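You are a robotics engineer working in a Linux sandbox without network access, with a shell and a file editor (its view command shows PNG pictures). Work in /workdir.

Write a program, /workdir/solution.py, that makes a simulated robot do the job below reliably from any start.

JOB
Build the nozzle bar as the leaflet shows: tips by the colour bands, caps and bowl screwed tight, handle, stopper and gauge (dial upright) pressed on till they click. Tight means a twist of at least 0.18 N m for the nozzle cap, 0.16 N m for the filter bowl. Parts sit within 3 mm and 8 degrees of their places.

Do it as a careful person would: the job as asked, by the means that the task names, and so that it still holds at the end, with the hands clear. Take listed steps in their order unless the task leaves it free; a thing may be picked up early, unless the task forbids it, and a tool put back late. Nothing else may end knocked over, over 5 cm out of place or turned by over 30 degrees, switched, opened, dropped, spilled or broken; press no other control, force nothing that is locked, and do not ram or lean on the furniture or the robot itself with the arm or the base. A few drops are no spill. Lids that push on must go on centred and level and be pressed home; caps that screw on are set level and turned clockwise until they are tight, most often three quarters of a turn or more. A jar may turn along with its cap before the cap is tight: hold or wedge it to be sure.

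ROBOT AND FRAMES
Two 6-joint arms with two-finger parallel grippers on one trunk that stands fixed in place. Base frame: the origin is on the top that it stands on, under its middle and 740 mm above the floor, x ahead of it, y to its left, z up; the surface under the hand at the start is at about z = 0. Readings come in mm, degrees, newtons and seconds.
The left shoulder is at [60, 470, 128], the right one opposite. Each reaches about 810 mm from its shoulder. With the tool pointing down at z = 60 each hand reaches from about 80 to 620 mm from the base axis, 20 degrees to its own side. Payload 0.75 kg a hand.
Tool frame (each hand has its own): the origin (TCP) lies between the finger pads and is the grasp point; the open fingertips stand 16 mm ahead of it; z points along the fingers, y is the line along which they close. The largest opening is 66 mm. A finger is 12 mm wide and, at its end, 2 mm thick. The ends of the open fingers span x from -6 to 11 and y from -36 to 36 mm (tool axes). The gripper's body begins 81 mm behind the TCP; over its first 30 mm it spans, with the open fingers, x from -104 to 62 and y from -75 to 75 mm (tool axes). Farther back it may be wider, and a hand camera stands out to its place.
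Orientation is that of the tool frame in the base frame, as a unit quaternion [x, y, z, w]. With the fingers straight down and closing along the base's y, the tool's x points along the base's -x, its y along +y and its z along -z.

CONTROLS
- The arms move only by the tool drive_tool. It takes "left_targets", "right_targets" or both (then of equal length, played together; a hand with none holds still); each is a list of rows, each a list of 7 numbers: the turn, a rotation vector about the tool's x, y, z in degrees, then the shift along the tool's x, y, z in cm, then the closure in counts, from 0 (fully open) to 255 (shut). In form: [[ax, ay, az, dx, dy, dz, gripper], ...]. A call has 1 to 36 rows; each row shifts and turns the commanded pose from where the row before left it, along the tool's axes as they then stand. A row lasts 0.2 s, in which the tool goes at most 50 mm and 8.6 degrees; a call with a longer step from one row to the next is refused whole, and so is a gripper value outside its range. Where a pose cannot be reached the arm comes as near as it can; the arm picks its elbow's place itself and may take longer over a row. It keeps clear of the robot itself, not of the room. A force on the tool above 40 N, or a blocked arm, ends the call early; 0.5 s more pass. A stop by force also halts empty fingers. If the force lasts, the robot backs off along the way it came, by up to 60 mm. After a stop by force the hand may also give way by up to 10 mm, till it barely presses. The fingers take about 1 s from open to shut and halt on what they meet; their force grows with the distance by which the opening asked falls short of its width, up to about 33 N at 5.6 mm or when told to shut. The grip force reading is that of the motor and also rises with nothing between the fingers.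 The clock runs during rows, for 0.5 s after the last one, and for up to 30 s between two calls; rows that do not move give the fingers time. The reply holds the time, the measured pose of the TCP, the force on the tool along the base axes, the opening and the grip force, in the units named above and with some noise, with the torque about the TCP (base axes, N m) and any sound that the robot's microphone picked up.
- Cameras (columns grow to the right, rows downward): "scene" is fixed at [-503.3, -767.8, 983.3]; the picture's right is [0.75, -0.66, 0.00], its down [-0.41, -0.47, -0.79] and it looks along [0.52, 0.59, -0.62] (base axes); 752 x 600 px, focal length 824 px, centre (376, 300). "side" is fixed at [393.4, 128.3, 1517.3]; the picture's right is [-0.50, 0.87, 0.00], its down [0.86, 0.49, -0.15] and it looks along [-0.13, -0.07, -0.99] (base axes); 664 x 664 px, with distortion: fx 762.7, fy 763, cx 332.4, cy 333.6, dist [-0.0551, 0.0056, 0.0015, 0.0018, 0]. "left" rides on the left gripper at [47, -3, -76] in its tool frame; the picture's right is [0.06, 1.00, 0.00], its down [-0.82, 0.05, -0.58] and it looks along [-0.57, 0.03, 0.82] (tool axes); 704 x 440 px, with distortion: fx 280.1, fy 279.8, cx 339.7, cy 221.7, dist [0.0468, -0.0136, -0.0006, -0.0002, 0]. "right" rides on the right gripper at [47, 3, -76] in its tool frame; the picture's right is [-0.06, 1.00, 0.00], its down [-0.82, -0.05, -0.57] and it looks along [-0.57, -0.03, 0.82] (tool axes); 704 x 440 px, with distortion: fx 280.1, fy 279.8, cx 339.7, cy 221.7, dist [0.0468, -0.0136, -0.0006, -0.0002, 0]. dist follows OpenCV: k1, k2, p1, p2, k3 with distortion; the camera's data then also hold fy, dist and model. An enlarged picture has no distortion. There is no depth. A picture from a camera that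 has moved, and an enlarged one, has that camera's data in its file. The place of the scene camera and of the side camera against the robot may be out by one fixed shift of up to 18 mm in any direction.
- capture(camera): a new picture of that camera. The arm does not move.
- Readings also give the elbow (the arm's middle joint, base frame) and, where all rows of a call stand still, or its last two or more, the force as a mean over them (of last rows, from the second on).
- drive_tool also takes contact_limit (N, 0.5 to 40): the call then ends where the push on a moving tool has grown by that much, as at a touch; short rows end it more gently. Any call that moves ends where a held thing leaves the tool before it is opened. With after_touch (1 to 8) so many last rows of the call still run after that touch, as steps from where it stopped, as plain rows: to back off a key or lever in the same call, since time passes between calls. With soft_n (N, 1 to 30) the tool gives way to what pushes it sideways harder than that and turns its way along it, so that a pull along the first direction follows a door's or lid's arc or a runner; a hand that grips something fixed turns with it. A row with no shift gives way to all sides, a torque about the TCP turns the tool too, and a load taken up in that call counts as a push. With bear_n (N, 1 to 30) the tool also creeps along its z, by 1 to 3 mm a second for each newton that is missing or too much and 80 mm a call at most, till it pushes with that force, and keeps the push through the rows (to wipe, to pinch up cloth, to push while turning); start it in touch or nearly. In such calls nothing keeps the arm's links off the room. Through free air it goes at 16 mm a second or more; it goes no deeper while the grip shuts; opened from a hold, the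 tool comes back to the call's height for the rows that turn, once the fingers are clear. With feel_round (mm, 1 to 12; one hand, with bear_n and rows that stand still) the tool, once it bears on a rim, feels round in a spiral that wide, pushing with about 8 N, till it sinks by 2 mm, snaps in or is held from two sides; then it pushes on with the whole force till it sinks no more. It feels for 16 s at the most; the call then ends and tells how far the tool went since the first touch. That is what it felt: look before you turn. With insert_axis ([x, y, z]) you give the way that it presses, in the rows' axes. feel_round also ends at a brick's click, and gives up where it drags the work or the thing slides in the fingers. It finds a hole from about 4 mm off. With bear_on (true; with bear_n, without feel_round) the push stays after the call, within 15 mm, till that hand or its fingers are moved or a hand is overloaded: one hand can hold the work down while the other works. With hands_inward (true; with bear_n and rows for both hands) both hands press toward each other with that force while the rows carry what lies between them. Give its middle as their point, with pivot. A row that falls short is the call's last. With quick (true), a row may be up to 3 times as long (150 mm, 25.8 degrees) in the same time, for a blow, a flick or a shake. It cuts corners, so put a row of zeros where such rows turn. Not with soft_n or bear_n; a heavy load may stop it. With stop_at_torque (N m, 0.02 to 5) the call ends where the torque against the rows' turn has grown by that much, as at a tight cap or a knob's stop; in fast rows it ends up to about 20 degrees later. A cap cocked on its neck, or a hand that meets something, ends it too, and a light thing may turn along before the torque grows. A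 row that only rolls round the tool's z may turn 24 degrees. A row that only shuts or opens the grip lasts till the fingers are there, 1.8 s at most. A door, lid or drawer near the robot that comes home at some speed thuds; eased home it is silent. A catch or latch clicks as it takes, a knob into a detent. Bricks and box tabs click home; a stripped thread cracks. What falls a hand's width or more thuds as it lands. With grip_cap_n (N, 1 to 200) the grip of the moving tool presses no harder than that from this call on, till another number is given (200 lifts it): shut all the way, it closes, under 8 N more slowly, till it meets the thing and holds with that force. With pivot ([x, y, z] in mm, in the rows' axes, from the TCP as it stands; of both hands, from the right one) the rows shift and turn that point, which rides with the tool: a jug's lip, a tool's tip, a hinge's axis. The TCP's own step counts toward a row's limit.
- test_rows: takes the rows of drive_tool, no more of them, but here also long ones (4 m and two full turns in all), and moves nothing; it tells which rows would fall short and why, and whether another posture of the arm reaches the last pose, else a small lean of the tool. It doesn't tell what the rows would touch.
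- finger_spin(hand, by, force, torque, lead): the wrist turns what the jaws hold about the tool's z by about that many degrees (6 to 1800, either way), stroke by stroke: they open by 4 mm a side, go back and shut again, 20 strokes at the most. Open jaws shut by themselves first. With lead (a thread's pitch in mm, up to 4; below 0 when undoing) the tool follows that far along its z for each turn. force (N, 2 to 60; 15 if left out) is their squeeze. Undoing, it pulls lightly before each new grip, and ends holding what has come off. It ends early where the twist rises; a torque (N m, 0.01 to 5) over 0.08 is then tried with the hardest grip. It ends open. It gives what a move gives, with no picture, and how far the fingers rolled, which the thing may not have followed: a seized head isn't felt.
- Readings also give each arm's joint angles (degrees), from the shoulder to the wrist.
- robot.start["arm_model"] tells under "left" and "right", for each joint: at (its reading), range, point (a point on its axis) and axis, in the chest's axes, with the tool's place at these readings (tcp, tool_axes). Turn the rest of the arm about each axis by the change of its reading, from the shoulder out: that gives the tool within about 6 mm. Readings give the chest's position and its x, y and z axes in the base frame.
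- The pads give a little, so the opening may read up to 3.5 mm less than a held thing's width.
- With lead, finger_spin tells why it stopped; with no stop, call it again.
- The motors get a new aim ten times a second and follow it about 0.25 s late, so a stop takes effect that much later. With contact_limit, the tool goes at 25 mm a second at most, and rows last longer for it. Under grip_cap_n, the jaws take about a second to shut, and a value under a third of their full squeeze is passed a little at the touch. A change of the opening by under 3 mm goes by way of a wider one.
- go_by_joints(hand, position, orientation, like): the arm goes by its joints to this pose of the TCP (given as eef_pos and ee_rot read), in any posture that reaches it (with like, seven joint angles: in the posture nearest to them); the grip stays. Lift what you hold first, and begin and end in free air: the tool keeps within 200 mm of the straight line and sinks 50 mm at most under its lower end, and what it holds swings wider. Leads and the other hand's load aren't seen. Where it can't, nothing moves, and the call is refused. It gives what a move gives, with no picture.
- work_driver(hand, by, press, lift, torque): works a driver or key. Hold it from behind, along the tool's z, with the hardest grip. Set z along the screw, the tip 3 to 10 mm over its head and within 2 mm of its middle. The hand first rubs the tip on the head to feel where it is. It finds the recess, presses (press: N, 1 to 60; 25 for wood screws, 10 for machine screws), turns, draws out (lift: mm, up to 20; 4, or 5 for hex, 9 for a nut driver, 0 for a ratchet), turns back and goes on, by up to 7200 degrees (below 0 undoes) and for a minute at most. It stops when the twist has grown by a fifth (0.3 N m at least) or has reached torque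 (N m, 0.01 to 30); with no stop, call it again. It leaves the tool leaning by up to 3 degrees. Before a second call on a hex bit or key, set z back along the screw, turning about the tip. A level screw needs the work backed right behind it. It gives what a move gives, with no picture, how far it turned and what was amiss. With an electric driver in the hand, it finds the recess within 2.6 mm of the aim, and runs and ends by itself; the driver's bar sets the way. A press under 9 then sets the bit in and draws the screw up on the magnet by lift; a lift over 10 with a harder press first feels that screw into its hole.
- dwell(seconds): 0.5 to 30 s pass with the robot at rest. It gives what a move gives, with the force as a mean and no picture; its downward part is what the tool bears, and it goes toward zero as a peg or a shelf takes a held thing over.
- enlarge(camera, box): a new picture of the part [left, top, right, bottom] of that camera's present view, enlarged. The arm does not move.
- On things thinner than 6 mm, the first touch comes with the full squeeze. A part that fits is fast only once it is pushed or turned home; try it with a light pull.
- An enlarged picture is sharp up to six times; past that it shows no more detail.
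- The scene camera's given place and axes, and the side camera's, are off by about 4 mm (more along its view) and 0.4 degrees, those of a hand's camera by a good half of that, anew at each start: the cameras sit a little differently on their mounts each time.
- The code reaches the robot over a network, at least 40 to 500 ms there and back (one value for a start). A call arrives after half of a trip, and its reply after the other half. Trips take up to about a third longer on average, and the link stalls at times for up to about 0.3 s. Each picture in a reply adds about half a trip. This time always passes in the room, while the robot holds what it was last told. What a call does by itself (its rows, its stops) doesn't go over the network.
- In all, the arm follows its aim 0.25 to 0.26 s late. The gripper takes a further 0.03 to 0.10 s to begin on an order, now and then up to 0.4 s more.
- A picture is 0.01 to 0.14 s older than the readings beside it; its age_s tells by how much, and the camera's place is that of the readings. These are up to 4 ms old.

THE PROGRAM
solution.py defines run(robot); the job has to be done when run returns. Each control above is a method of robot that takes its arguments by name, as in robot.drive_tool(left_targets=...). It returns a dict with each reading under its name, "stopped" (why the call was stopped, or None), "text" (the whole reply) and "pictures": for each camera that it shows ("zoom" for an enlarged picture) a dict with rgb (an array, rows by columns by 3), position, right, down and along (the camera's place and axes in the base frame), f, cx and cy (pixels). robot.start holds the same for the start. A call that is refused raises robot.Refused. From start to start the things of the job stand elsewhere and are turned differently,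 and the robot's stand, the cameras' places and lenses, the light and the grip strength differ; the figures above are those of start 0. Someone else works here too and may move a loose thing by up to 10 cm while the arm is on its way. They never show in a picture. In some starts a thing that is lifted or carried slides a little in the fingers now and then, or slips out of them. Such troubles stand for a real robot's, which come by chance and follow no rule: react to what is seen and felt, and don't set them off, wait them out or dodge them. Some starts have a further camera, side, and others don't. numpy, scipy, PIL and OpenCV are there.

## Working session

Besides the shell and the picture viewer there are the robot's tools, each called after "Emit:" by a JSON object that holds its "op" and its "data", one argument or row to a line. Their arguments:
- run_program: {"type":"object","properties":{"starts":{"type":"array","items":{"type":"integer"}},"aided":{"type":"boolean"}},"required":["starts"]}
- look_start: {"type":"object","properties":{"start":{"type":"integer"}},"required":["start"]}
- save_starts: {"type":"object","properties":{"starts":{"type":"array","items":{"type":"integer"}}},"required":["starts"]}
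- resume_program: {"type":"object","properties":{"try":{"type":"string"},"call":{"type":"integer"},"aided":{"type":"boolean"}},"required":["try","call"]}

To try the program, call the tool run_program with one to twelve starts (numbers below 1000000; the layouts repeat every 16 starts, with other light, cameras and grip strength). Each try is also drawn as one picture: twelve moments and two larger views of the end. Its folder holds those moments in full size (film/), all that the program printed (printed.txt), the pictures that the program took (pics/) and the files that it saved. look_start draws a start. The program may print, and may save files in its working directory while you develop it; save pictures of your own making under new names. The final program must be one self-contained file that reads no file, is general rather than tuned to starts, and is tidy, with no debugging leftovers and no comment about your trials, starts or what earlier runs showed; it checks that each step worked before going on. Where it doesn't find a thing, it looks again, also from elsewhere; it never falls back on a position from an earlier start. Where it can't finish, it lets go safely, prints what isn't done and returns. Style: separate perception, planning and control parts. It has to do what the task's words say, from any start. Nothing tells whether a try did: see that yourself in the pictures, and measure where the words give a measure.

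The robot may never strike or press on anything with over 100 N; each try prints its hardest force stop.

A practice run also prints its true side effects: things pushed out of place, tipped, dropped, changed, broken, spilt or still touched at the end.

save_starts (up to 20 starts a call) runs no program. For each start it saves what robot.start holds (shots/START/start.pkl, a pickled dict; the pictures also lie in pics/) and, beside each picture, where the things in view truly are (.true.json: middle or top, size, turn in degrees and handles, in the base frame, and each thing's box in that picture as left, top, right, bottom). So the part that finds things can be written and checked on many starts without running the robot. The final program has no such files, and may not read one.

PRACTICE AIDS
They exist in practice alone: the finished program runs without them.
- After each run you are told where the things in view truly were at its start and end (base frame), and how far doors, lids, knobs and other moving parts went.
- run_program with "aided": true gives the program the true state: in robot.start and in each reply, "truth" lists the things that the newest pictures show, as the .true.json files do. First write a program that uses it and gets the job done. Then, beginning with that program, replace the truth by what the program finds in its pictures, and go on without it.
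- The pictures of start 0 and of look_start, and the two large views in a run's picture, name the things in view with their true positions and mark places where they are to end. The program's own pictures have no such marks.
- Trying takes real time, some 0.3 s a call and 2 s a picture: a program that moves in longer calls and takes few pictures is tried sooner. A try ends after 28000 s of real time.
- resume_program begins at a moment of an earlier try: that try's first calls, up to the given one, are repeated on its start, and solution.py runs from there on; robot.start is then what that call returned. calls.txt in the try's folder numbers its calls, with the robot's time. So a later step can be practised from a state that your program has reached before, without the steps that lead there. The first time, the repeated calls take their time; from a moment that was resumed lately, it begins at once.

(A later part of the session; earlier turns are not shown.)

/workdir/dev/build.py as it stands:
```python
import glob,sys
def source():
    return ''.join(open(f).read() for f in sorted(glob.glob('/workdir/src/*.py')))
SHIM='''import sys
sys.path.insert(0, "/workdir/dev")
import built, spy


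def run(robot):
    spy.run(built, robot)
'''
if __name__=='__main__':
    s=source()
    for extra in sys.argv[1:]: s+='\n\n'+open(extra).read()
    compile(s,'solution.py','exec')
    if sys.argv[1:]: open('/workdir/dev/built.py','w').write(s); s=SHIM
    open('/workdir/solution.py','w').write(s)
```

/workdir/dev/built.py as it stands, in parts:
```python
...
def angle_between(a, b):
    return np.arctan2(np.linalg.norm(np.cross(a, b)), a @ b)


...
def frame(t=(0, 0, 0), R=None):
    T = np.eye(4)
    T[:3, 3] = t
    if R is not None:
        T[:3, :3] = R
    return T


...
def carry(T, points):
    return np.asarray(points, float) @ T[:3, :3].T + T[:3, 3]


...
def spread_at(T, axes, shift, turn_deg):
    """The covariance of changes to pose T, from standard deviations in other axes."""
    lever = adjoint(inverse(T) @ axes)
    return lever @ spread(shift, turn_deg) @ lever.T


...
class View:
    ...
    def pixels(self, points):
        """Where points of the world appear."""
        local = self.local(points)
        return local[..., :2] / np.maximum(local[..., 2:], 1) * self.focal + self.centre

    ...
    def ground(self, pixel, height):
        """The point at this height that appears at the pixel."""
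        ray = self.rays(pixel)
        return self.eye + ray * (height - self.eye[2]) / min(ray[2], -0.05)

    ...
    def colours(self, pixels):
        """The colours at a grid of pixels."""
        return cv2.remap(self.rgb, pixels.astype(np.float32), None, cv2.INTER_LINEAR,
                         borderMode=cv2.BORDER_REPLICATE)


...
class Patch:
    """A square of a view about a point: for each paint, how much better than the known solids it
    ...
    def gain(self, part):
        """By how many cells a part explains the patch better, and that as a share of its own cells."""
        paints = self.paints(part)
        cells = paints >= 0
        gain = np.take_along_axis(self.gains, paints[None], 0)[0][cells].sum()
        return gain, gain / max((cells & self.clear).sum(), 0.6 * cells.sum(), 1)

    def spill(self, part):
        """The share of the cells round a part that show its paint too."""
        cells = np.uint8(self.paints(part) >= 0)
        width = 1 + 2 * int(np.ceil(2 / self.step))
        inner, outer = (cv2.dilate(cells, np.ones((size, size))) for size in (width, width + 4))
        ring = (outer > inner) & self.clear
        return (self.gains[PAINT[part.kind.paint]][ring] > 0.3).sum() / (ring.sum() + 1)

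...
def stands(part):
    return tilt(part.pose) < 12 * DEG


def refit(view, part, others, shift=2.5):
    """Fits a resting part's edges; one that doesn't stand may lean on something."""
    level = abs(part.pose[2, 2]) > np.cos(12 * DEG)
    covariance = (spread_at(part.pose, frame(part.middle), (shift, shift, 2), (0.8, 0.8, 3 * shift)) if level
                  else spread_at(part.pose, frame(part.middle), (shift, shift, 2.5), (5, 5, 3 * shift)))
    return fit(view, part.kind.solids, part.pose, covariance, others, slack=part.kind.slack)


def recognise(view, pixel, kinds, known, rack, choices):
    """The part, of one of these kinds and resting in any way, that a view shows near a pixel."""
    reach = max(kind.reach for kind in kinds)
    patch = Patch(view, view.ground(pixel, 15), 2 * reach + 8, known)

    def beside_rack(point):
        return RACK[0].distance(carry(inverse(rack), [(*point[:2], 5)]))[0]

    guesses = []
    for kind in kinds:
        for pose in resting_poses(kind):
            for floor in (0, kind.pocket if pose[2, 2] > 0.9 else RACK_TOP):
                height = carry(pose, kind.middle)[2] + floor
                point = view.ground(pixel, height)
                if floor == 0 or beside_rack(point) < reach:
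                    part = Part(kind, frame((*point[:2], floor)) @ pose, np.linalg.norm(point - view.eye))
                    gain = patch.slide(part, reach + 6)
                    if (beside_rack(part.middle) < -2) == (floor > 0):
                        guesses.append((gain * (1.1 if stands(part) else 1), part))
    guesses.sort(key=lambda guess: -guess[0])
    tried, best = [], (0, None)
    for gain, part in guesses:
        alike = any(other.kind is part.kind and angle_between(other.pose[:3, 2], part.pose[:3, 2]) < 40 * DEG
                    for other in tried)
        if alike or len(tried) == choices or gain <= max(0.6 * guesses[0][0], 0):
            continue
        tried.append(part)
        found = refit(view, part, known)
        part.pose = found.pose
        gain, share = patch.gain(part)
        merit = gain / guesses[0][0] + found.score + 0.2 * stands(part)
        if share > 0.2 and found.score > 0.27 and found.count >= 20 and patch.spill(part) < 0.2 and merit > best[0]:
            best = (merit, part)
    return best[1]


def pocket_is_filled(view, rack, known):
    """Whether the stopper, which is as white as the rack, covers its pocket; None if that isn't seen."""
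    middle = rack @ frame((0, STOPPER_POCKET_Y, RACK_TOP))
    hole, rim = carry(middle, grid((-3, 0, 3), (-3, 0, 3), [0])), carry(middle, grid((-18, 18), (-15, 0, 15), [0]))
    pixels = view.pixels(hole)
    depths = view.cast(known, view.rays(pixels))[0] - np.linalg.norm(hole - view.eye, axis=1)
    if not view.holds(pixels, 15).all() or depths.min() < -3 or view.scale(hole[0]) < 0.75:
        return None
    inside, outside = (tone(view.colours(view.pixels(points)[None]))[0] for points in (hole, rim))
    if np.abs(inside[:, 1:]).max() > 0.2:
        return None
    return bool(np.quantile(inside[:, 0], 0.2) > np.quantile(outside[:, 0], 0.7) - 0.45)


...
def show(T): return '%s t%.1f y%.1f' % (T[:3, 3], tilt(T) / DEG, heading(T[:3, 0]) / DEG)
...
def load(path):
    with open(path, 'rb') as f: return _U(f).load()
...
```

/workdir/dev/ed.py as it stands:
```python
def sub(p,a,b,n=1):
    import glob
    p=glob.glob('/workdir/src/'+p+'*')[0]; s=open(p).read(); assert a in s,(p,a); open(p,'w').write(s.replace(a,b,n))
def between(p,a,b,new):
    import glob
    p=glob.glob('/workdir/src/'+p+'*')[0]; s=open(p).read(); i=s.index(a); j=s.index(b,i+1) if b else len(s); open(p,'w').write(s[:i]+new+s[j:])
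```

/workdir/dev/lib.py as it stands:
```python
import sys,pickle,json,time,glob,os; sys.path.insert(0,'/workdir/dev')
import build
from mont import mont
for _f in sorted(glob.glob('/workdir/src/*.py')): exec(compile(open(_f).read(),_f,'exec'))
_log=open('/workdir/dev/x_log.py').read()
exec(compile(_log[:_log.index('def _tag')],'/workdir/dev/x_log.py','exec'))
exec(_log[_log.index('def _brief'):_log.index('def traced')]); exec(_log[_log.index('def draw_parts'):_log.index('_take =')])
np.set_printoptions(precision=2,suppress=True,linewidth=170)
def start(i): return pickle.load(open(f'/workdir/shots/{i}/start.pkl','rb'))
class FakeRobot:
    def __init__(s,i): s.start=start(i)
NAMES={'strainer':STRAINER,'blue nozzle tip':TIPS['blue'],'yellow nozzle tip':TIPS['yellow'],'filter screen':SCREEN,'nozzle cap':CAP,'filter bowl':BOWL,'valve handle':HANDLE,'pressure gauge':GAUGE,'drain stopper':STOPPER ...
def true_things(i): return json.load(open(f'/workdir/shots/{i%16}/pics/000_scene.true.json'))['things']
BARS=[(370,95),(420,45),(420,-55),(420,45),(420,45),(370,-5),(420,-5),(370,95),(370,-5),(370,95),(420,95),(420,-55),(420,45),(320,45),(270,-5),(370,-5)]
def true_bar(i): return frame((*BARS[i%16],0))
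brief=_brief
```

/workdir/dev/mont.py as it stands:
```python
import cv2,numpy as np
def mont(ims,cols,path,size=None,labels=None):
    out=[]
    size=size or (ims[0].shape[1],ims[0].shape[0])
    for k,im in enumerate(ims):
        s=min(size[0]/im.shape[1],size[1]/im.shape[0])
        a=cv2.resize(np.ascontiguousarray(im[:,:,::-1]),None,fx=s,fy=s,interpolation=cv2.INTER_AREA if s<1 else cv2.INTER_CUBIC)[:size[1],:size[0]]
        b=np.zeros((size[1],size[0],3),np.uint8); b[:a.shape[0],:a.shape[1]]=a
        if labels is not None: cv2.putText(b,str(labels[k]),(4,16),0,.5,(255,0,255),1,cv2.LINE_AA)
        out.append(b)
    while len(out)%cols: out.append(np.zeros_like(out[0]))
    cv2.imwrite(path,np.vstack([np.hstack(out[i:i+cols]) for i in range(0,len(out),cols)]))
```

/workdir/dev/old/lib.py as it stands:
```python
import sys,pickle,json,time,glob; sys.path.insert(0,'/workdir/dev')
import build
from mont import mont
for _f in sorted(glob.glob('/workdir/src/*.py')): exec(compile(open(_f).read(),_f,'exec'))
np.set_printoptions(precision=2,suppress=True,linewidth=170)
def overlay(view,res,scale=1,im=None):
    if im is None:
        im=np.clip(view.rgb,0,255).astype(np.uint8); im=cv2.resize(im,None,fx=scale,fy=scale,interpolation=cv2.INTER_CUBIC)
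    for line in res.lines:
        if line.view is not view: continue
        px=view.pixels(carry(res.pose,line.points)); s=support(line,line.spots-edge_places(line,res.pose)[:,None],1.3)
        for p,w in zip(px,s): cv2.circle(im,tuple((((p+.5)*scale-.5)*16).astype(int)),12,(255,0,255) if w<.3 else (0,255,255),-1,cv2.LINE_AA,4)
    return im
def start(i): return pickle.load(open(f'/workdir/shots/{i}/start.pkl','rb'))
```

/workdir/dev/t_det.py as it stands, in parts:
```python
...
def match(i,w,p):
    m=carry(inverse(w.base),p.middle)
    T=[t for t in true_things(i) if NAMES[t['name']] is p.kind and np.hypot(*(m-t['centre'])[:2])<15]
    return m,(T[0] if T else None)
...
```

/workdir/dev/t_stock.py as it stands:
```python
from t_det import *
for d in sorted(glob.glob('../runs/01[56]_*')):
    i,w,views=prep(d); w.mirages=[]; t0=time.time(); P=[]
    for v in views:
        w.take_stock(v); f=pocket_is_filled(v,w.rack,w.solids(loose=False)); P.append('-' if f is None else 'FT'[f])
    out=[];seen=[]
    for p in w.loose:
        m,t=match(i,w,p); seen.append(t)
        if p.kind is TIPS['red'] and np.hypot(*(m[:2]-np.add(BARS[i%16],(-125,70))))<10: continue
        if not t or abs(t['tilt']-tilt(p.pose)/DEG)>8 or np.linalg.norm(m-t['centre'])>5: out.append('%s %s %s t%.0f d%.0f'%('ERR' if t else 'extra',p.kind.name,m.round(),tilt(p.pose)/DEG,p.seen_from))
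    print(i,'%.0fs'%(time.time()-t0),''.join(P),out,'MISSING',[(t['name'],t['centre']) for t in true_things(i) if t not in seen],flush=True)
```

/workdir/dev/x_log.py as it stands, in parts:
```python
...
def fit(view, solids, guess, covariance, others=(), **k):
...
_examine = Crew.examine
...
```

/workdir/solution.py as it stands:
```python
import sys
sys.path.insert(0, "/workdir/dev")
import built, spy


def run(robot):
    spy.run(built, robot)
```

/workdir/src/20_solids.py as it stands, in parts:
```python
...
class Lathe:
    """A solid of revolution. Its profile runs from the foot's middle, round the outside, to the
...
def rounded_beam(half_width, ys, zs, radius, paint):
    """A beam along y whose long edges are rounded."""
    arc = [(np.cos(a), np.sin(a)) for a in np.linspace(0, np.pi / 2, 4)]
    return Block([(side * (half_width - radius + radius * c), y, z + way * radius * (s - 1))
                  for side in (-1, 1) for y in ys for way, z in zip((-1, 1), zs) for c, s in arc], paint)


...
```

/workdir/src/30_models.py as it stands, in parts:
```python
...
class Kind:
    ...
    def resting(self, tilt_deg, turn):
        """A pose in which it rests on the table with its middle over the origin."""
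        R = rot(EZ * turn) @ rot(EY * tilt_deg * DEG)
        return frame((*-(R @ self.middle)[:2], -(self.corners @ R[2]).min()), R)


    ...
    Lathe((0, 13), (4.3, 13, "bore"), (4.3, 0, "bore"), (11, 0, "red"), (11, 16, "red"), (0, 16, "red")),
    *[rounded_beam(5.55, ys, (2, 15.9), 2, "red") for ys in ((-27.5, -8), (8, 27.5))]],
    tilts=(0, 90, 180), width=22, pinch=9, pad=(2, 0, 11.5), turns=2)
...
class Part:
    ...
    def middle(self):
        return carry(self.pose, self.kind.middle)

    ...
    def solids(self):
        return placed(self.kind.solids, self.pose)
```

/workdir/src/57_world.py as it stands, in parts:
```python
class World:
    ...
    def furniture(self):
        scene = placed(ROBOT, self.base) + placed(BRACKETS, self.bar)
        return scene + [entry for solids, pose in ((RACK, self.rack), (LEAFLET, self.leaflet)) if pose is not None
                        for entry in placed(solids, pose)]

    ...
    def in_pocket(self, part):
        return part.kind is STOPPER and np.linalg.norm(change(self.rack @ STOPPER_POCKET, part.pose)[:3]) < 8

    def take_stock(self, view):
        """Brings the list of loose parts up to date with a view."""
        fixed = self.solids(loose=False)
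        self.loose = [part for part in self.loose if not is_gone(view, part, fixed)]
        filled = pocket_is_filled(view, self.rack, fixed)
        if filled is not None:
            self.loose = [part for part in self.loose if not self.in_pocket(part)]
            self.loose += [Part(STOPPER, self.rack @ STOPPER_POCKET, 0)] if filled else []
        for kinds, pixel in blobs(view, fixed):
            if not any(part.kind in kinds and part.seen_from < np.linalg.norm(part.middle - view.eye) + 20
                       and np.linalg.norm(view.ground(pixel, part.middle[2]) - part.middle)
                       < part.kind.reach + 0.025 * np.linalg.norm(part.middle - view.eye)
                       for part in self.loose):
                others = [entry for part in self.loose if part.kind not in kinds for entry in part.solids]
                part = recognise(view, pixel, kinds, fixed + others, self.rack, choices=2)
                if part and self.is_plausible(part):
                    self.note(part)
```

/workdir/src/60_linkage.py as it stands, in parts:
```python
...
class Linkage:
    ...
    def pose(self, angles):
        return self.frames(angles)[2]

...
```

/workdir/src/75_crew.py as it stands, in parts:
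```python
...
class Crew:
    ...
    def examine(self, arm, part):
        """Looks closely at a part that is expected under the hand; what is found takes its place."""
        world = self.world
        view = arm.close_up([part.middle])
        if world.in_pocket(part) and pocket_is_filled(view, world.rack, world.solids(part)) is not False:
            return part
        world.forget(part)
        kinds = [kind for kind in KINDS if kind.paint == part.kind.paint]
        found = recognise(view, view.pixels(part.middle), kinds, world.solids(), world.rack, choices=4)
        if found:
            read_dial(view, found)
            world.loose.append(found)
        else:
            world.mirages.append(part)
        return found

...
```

View /workdir/pics/s.png

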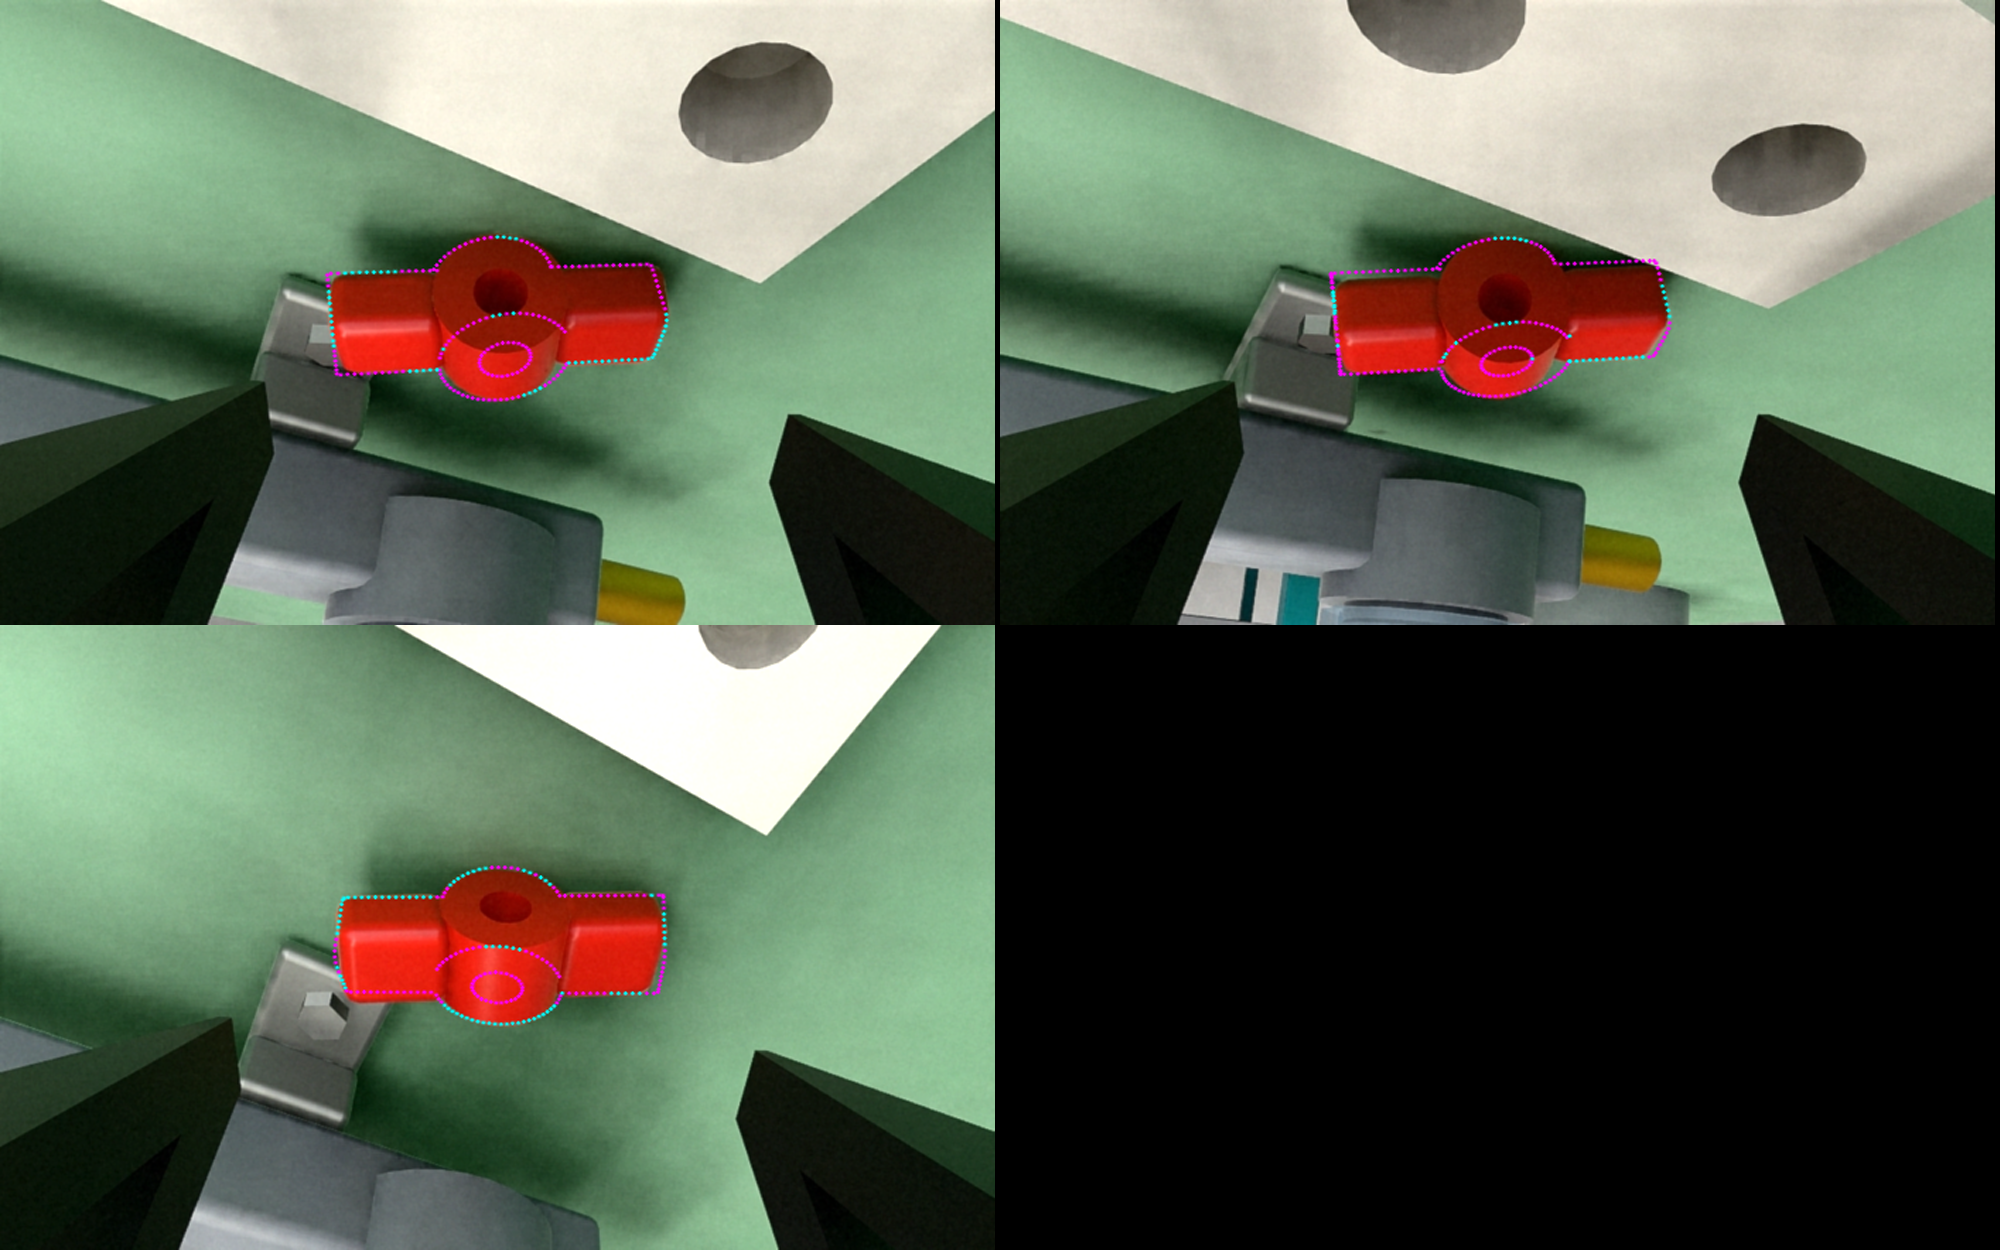

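```bash
cd /workdir/dev && cat > t_handle.py <<'EOF'
from lib import *
ims=[]
def model(hw=5.55,L=27.5,z0=2,z1=15.9,rr=2,b=4.3,R=11,H=16):
    return [Lathe((0, 13), (b, 13, "bore"), (b, 0, "bore"), (R, 0, "red"), (R, H, "red"), (0, H, "red")),*[rounded_beam(hw, ys, (z0, z1), rr, "red") for ys in ((-L, -8), (8, L))]]
D=[]
for f in ('f0800_553_examine','f0812_561_examine','f0806_557_examine'):
    w,view,part,r=load(f'../runs/017_start5/{f}.pkl')
    w.loose=[p for p in w.loose if p.kind is not HANDLE]
    px=view.pixels(part.middle)
    best=None
    for turn in np.arange(24)*np.pi/12:
        g=frame((*view.ground(px,12)[:2],0))@HANDLE.resting(90,turn)
        for k in range(2):
            r=fit(view,HANDLE.solids,g,spread_at(g,frame(carry(g,HANDLE.middle)),(4,4,3),(8,8,10)),w.solids(),slack=.25); g=r.pose
        if not best or r.score>best.score: best=r
    print('  ',best.score,best.count,show(best.pose),carry(best.pose,HANDLE.middle))
    ims.append(overlay(view,best)); D.append((view,best.pose,w.solids()))
    print(view.colours(view.pixels(carry(best.pose,[(0,0,0),(2,0,0),(-2,0,0),(8,0,0)]))[None]).round())
P=dict(hw=5.55,L=27.5,z0=2,z1=15.9,rr=2,b=4.3,R=11,H=16)
def sc(P): return np.mean([fit(v,model(**P),g,spread_at(g,frame(carry(g,HANDLE.middle)),(1,1,2),(3,3,3)),o,slack=.25).score for v,g,o in D])
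cur=sc(P)
for it in range(2):
  for k in P:
    for d in (-1,1,-.4,.4):
        Q=dict(P); Q[k]+=d; s=sc(Q)
        if s>cur: cur,P=s,Q
  print(cur,P)
mont(ims,2,'../pics/s.png',(1000,625))
EOF
python3 t_handle.py
```

```text
   0.44131841936824745 208 [291.27 224.57  11.21] t90.1 y-68.2 [298.68 227.58  11.2 ]
[[[ 76.   0.   1.]
  [ 88.   2.   0.]
  [ 65.   1.   1.]
  [107.  20.   1.]]]
   0.3788251170110104 215 [290.85 224.17  11.64] t89.8 y-67.1 [298.26 227.18  11.66]
[[[60.  1.  1.]
  [77.  1.  0.]
  [63.  2.  2.]
  [99. 19.  1.]]]
   0.45369793730668484 226 [290.3  224.25  11.38] t90.0 y-68.3 [297.74 227.17  11.39]
[[[130.   6.   0.]
  [132.   7.   0.]
  [129.   6.   1.]
  [129.  27.   3.]]]
0.47248152688665507 {'hw': 5.1499999999999995, 'L': 27.5, 'z0': 0.6, 'z1': 15.9, 'rr': 1, 'b': 4.3, 'R': 11, 'H': 16}
0.48597106370501625 {'hw': 4.749999999999999, 'L': 27.1, 'z0': 0.6, 'z1': 15.9, 'rr': 1, 'b': 4.3, 'R': 11, 'H': 16}
```

View /workdir/pics/s.png

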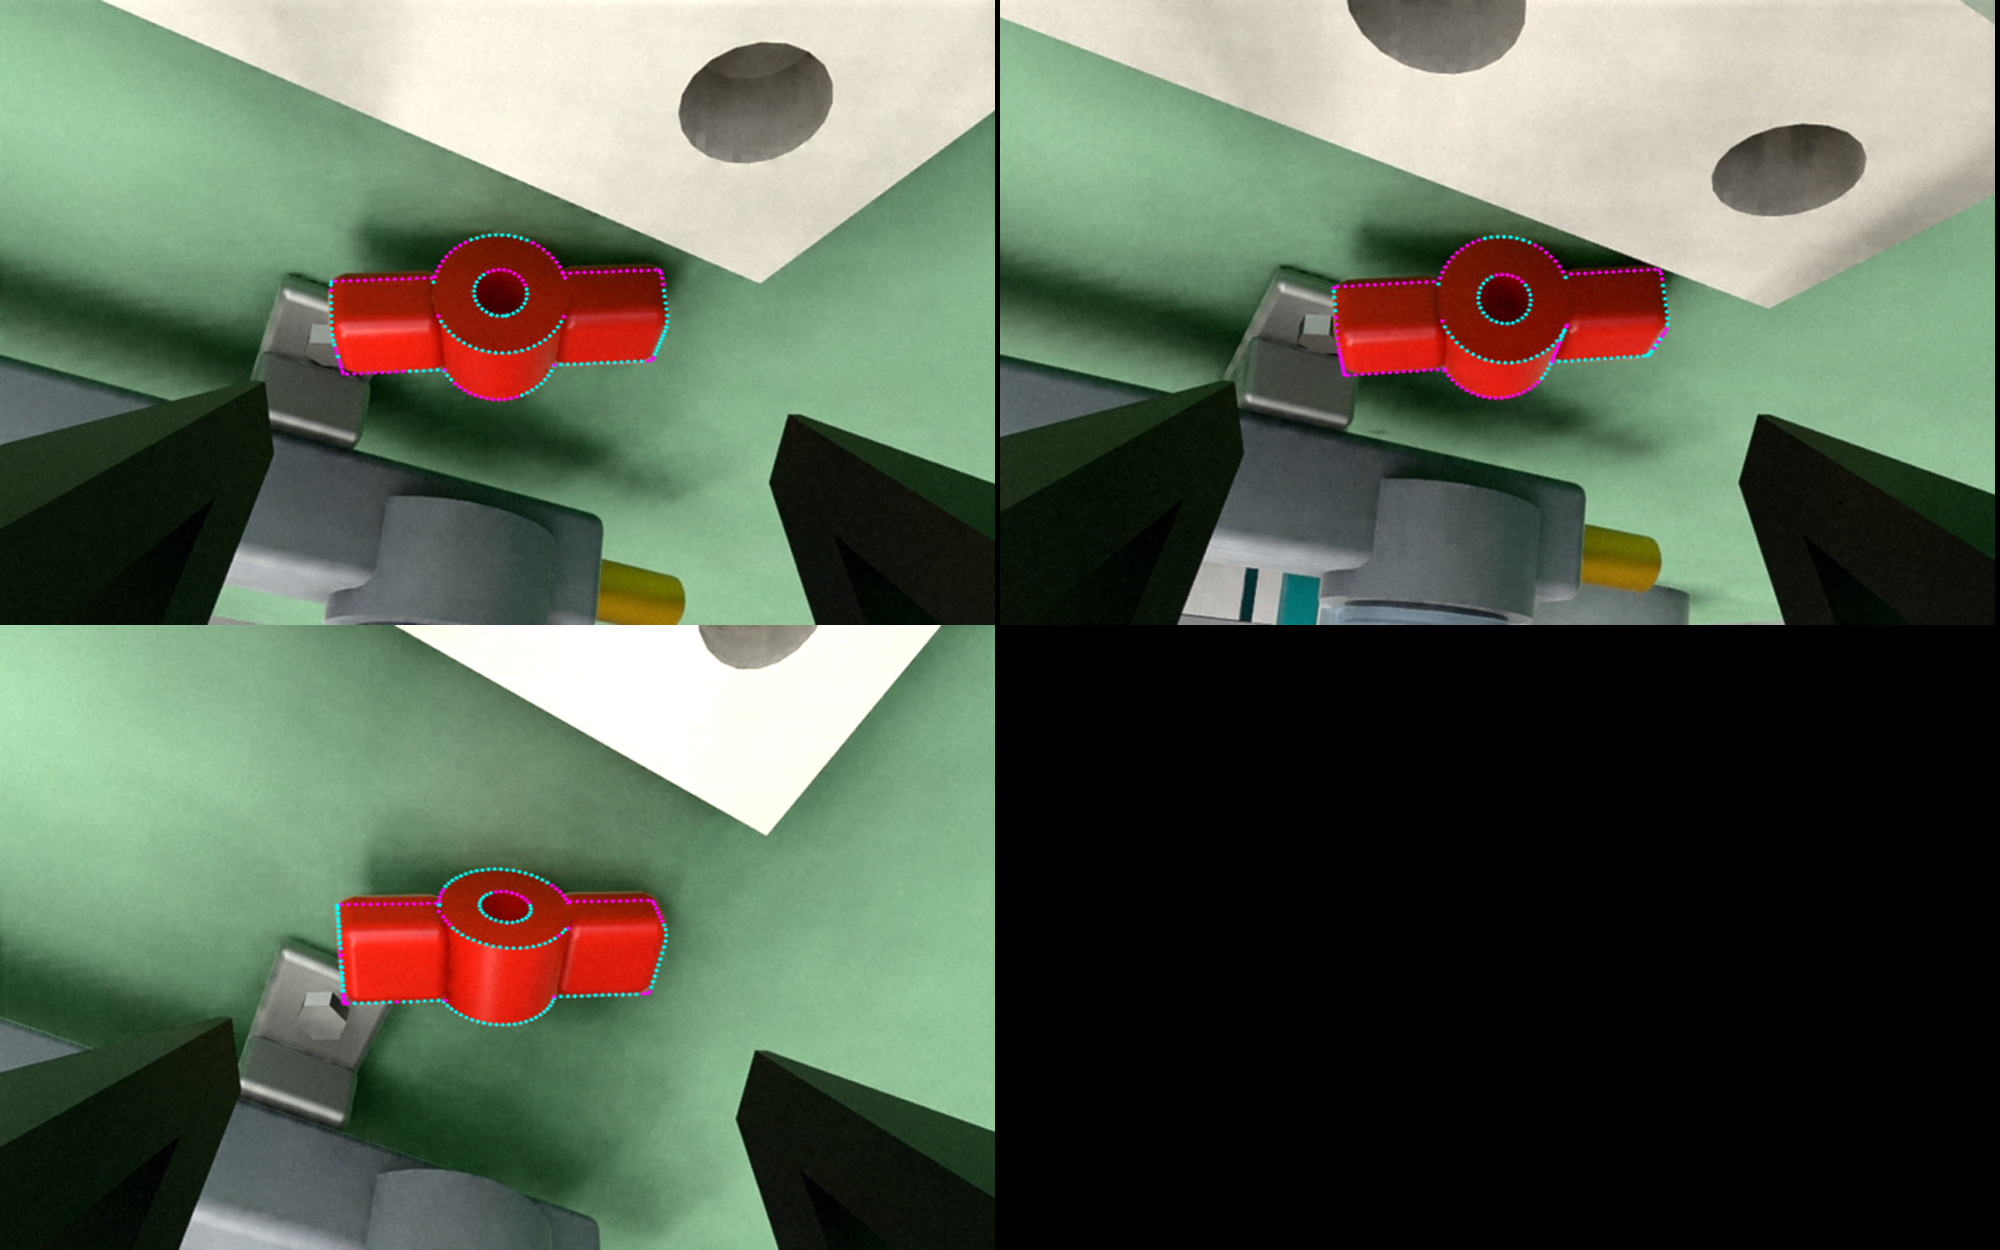

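```bash
cd /workdir/dev && python3 - <<'EOF'
from ed import *
sub('30','rounded_beam(5.55, ys, (2, 15.9), 2, "red")','rounded_beam(5.3, ys, (0.3, 15.9), 1.5, "red")')
EOF
cat > t_rec.py <<'EOF'
from lib import *
import lib
_refit=refit
def dbg(view,part,others,shift=2.5):
    r=_refit(view,part,others,shift); p=Part(part.kind,r.pose); pa=Patch(view,p.middle,2*HANDLE.reach+8,others)
    print('    try',brief(part),'->',show(r.pose),'score %.2f n %d'%(r.score,r.count),'gain %.0f share %.2f'%pa.gain(p),'spill %.2f'%pa.spill(p)); return r
lib.refit=dbg
for f in sys.argv[1:]:
    w,view,part,r=load(glob.glob(f'../runs/{f}*.pkl')[0])
    print(f,brief(part),brief(r))
    w.loose=[p for p in w.loose if np.linalg.norm(p.middle-part.middle)>25]
    t=time.time(); found=recognise(view,view.pixels(part.middle),[k for k in KINDS if k.paint==part.kind.paint],w.solids(),w.rack,4); print('  rec',brief(found),time.time()-t)
EOF
python3 t_rec.py 017_start5/f0800_553 017_start5/f0812_561 017_start5/f0806_557
```

```text
017_start5/f0800_553 valve handle@[291.76 223.14  11.23] t90.3 y-61.3 None
    try valve handle@[303.21 229.26   0.  ] t0.0 y45.0 -> [301.36 229.07   0.3 ] t0.1 y40.5 score 0.18 n 182 gain 141 share 0.92 spill 0.00
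    try valve handle@[293.08 221.97  11.  ] t90.0 y45.0 -> [291.75 224.7   10.9 ] t89.9 y-67.2 score 0.49 n 205 gain 144 share 0.98 spill 0.00
    try valve handle@[304.4  233.29  11.  ] t90.0 y-135.0 -> [306.86 230.93  10.88] t90.8 y-62.7 score 0.44 n 175 gain 143 share 0.96 spill 0.00
    try valve handle@[303.21 229.26  16.  ] t180.0 y-135.0 -> [300.87 228.84  16.77] t179.8 y-139.4 score 0.16 n 210 gain 137 share 0.90 spill 0.01
  rec valve handle@[291.75 224.7   10.9 ] t89.9 y-67.2 0.2563819885253906
017_start5/f0812_561 valve handle@[292.65 223.3   10.91] t90.0 y-56.5 None
    try valve handle@[306.66 227.78   0.  ] t0.0 y45.0 -> [306.9  228.18  -0.75] t0.2 y46.9 score 0.12 n 163 gain 131 share 0.90 spill 0.02
    try valve handle@[293.54 221.94  11.  ] t90.0 y45.0 -> [292.06 221.58  11.26] t88.0 y9.4 score 0.18 n 226 gain 134 share 0.93 spill 0.00
    try valve handle@[304.86 233.25  11.  ] t90.0 y-135.0 -> [304.15 232.6   11.82] t92.4 y-10.4 score 0.20 n 198 gain 134 share 0.91 spill 0.00
    try valve handle@[304.78 230.27  16.  ] t180.0 y-135.0 -> [302.92 230.73  15.15] t179.8 y-137.4 score 0.15 n 206 gain 132 share 0.86 spill 0.00
  rec None 0.25001096725463867
017_start5/f0806_557 valve handle@[299.01 227.87   1.14] t0.3 y29.7 valve handle@[305.97 230.4   10.35] t90.0 y-67.9
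    try valve handle@[299.77 228.27   0.  ] t0.0 y30.0 -> [299.29 228.16   1.28] t0.2 y31.2 score 0.30 n 166 gain 146 share 0.96 spill 0.00
    try valve handle@[305.17 230.39  11.  ] t90.0 y-157.5 -> [305.88 230.41  10.65] t90.4 y-65.6 score 0.50 n 173 gain 150 share 0.97 spill 0.00
    try valve handle@[290.39 224.27  11.  ] t90.0 y22.5 -> [290.83 224.39  10.71] t90.0 y-68.0 score 0.50 n 202 gain 151 share 0.96 spill 0.00
    try valve handle@[299.77 228.27  16.  ] t180.0 y-150.0 -> [299.44 228.21  17.28] t179.8 y-148.8 score 0.26 n 195 gain 140 share 0.93 spill 0.00
  rec valve handle@[290.83 224.39  10.71] t90.0 y-68.0 0.2450087070465088
```

```bash
cd /workdir/dev && python3 - <<'EOF'
from ed import *
between('55','    guesses.sort(key','def pocket_is_filled','''    guesses.sort(key=lambda guess: -guess[0])
    tried, matches = [], []
    for gain, part in guesses:
        alike = any(other.kind is part.kind and angle_between(other.pose[:3, 2], part.pose[:3, 2]) < apart
                    and (part.kind is not HANDLE or abs(other.pose[:3, 1] @ part.pose[:3, 1]) > np.cos(apart))
                    for other in tried)
        if alike or len(tried) == choices or gain <= max(0.6 * guesses[0][0], 0):
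            continue
        tried.append(part)
        found = refit(view, part, known)
        if closely:
            found = refit(view, Part(part.kind, found.pose), known)
        part = Part(part.kind, found.pose, part.seen_from)
        gain, share = patch.gain(part)
        if share > 0.2 and found.score > 0.27 and found.count >= 20 and patch.spill(part) < 0.2:
            matches.append((gain / guesses[0][0], (found.score - 0.25) * found.count + 12 * stands(part), found.count, part))
    count = np.mean([match[2] for match in matches]) if matches else 1
    return max(matches, key=lambda match: match[0] + match[1] / count, default=[None])[-1]


''')
sub('55','''def recognise(view, pixel, kinds, known, rack, choices):
    """The part, of one of these kinds and resting in any way, that a view shows near a pixel."""
''','''def recognise(view, pixel, kinds, known, rack, closely=False):
    """The part, of one of these kinds and resting in any way, that a view shows near a pixel."""
    choices, apart = (9, 20 * DEG) if closely else (2, 40 * DEG)
''')
sub('57','self.rack, choices=2)','self.rack)')
sub('75','world.rack, choices=4)','world.rack, closely=True)')
EOF
sed -i 's/w.rack,4)/w.rack,True)/' t_rec.py; python3 t_rec.py 017_start5/f0800_553 017_start5/f0812_561 017_start5/f0806_557 | grep -v try; python3 t_stock.py 2>&1 | cut -c1-330
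```

```text
017_start5/f0800_553 valve handle@[291.76 223.14  11.23] t90.3 y-61.3 None
  rec valve handle@[291.7  224.71  10.92] t89.8 y-67.3 0.8985812664031982
017_start5/f0812_561 valve handle@[292.65 223.3   10.91] t90.0 y-56.5 None
  rec valve handle@[291.24 224.31  11.44] t89.5 y-66.0 0.891857385635376
017_start5/f0806_557 valve handle@[299.01 227.87   1.14] t0.3 y29.7 valve handle@[305.97 230.4   10.35] t90.0 y-67.9
  rec valve handle@[290.63 224.33  10.99] t89.9 y-68.0 0.605562686920166
0 9s --T-------T---- ['extra stopper [244.  45.  20.] t0 d0', 'extra filter screen [ 598. -404.   12.] t91 d437'] MISSING []
9 12s --F------------- ['extra stopper [293. 131.  13.] t0 d253'] MISSING []
11 9s --F--------F---- ['extra stopper [354.  35.  13.] t0 d227'] MISSING []
12 11s --F--------F---- ['extra stopper [451.  -9.  14.] t0 d260'] MISSING []
13 9s --F-------F---- ['extra stopper [ 90. -15.  14.] t0 d326'] MISSING []
14 9s --T--------T--- ['ERR filter bowl [379. 394.  30.] t0 d274', 'extra stopper [144. -55.  20.] t0 d0'] MISSING []
5 13s --F--------FF--- ['extra stopper [189. -24.  16.] t0 d308', 'extra nozzle cap [-16. -61.  12.] t0 d412', 'extra filter screen [ 603. -493.   13.] t90 d467'] MISSING []
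6 10s --F-----FF------ ['extra stopper [245. -54.   9.] t91 d284'] MISSING []
```

```bash
cd /workdir/dev && cat > t_exam.py <<'EOF'
from lib import *
# re-run examine on all logged close-ups, compare with what was found then
for pat in sys.argv[1:]:
  for f in sorted(glob.glob(f'../runs/{pat}/f*_examine.pkl')):
    try: w,view,part,r=load(f)
    except Exception as e: print(f,e); continue
    w.loose=[p for p in w.loose if p is not r and p is not part]
    if part.kind is STOPPER and w.in_pocket(part): continue
    t=time.time(); n=recognise(view,view.pixels(part.middle),[k for k in KINDS if k.paint==part.kind.paint],w.solids(),w.rack,True); t=time.time()-t
    same=(n is None and r is None) or (n and r and n.kind is r.kind and np.linalg.norm(n.middle-r.middle)<1.5 and angle_between(n.pose[:3,2],r.pose[:3,2])<8*DEG)
    if not same or t>2: print(f[8:],brief(part),'| old',brief(r),'| new',brief(n),'%.1fs'%t)
EOF
python3 t_exam.py '017*' '022*' 2>&1 | cut -c1-260
```

```text
017_start5/f0800_553_examine.pkl valve handle@[291.76 223.14  11.23] t90.3 y-61.3 | old None | new valve handle@[291.7  224.71  10.92] t89.8 y-67.3 0.8s
017_start5/f0806_557_examine.pkl valve handle@[299.01 227.87   1.14] t0.3 y29.7 | old valve handle@[305.97 230.4   10.35] t90.0 y-67.9 | new valve handle@[290.63 224.33  10.99] t89.9 y-68.0 0.6s
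017_start5/f0812_561_examine.pkl valve handle@[292.65 223.3   10.91] t90.0 y-56.5 | old None | new valve handle@[291.24 224.31  11.44] t89.5 y-66.0 0.8s
017_start5/f1020_729_examine.pkl pressure gauge@[236.2   10.47   2.42] t0.4 y11.4 | old pressure gauge@[236.54  10.42   2.33] t0.2 y0.6 | new pressure gauge@[235.44   9.72   4.82] t0.2 y-3.6 0.4s
022_start20/f0226_115_examine.pkl filter screen@[509.23  23.03   0.72] t0.7 y0.0 | old filter screen@[508.85  23.1    1.57] t1.2 y0.1 | new filter screen@[507.95  23.62   3.28] t1.6 y5.4 0.1s
```

```bash
cd /workdir/dev && python3 - <<'EOF'
from ed import *
sub('55','''            found = refit(view, Part(part.kind, found.pose), known)
''','''            middle = carry(found.pose, part.kind.middle)
            back = view.ground(view.pixels(middle), part.middle[2]) - middle
            found = refit(view, Part(part.kind, frame(back) @ found.pose), known)
''')
EOF
python3 t_exam.py '017*' '022*' 2>&1 | cut -c1-260; cd ..; du -sh runs/017* runs/022* runs; df -h /workdir | tail -1; free -g | head -2; python3 dev/build.py dev/x_log.py
```

```text
017_start5/f0800_553_examine.pkl valve handle@[291.76 223.14  11.23] t90.3 y-61.3 | old None | new valve handle@[291.7  224.71  10.92] t89.8 y-67.3 0.7s
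017_start5/f0806_557_examine.pkl valve handle@[299.01 227.87   1.14] t0.3 y29.7 | old valve handle@[305.97 230.4   10.35] t90.0 y-67.9 | new valve handle@[290.62 224.32  11.01] t89.9 y-68.0 0.5s
017_start5/f0812_561_examine.pkl valve handle@[292.65 223.3   10.91] t90.0 y-56.5 | old None | new valve handle@[291.39 224.38  11.36] t89.5 y-65.9 0.7s
395M	runs/017_start0
506M	runs/017_start5
179M	runs/022_start1
106M	runs/022_start20
775M	runs
/dev/vda        252G  3.6G   78G   5% /
               total        used        free      shared  buff/cache   available
Mem:               3           0           3           0           0           3
```

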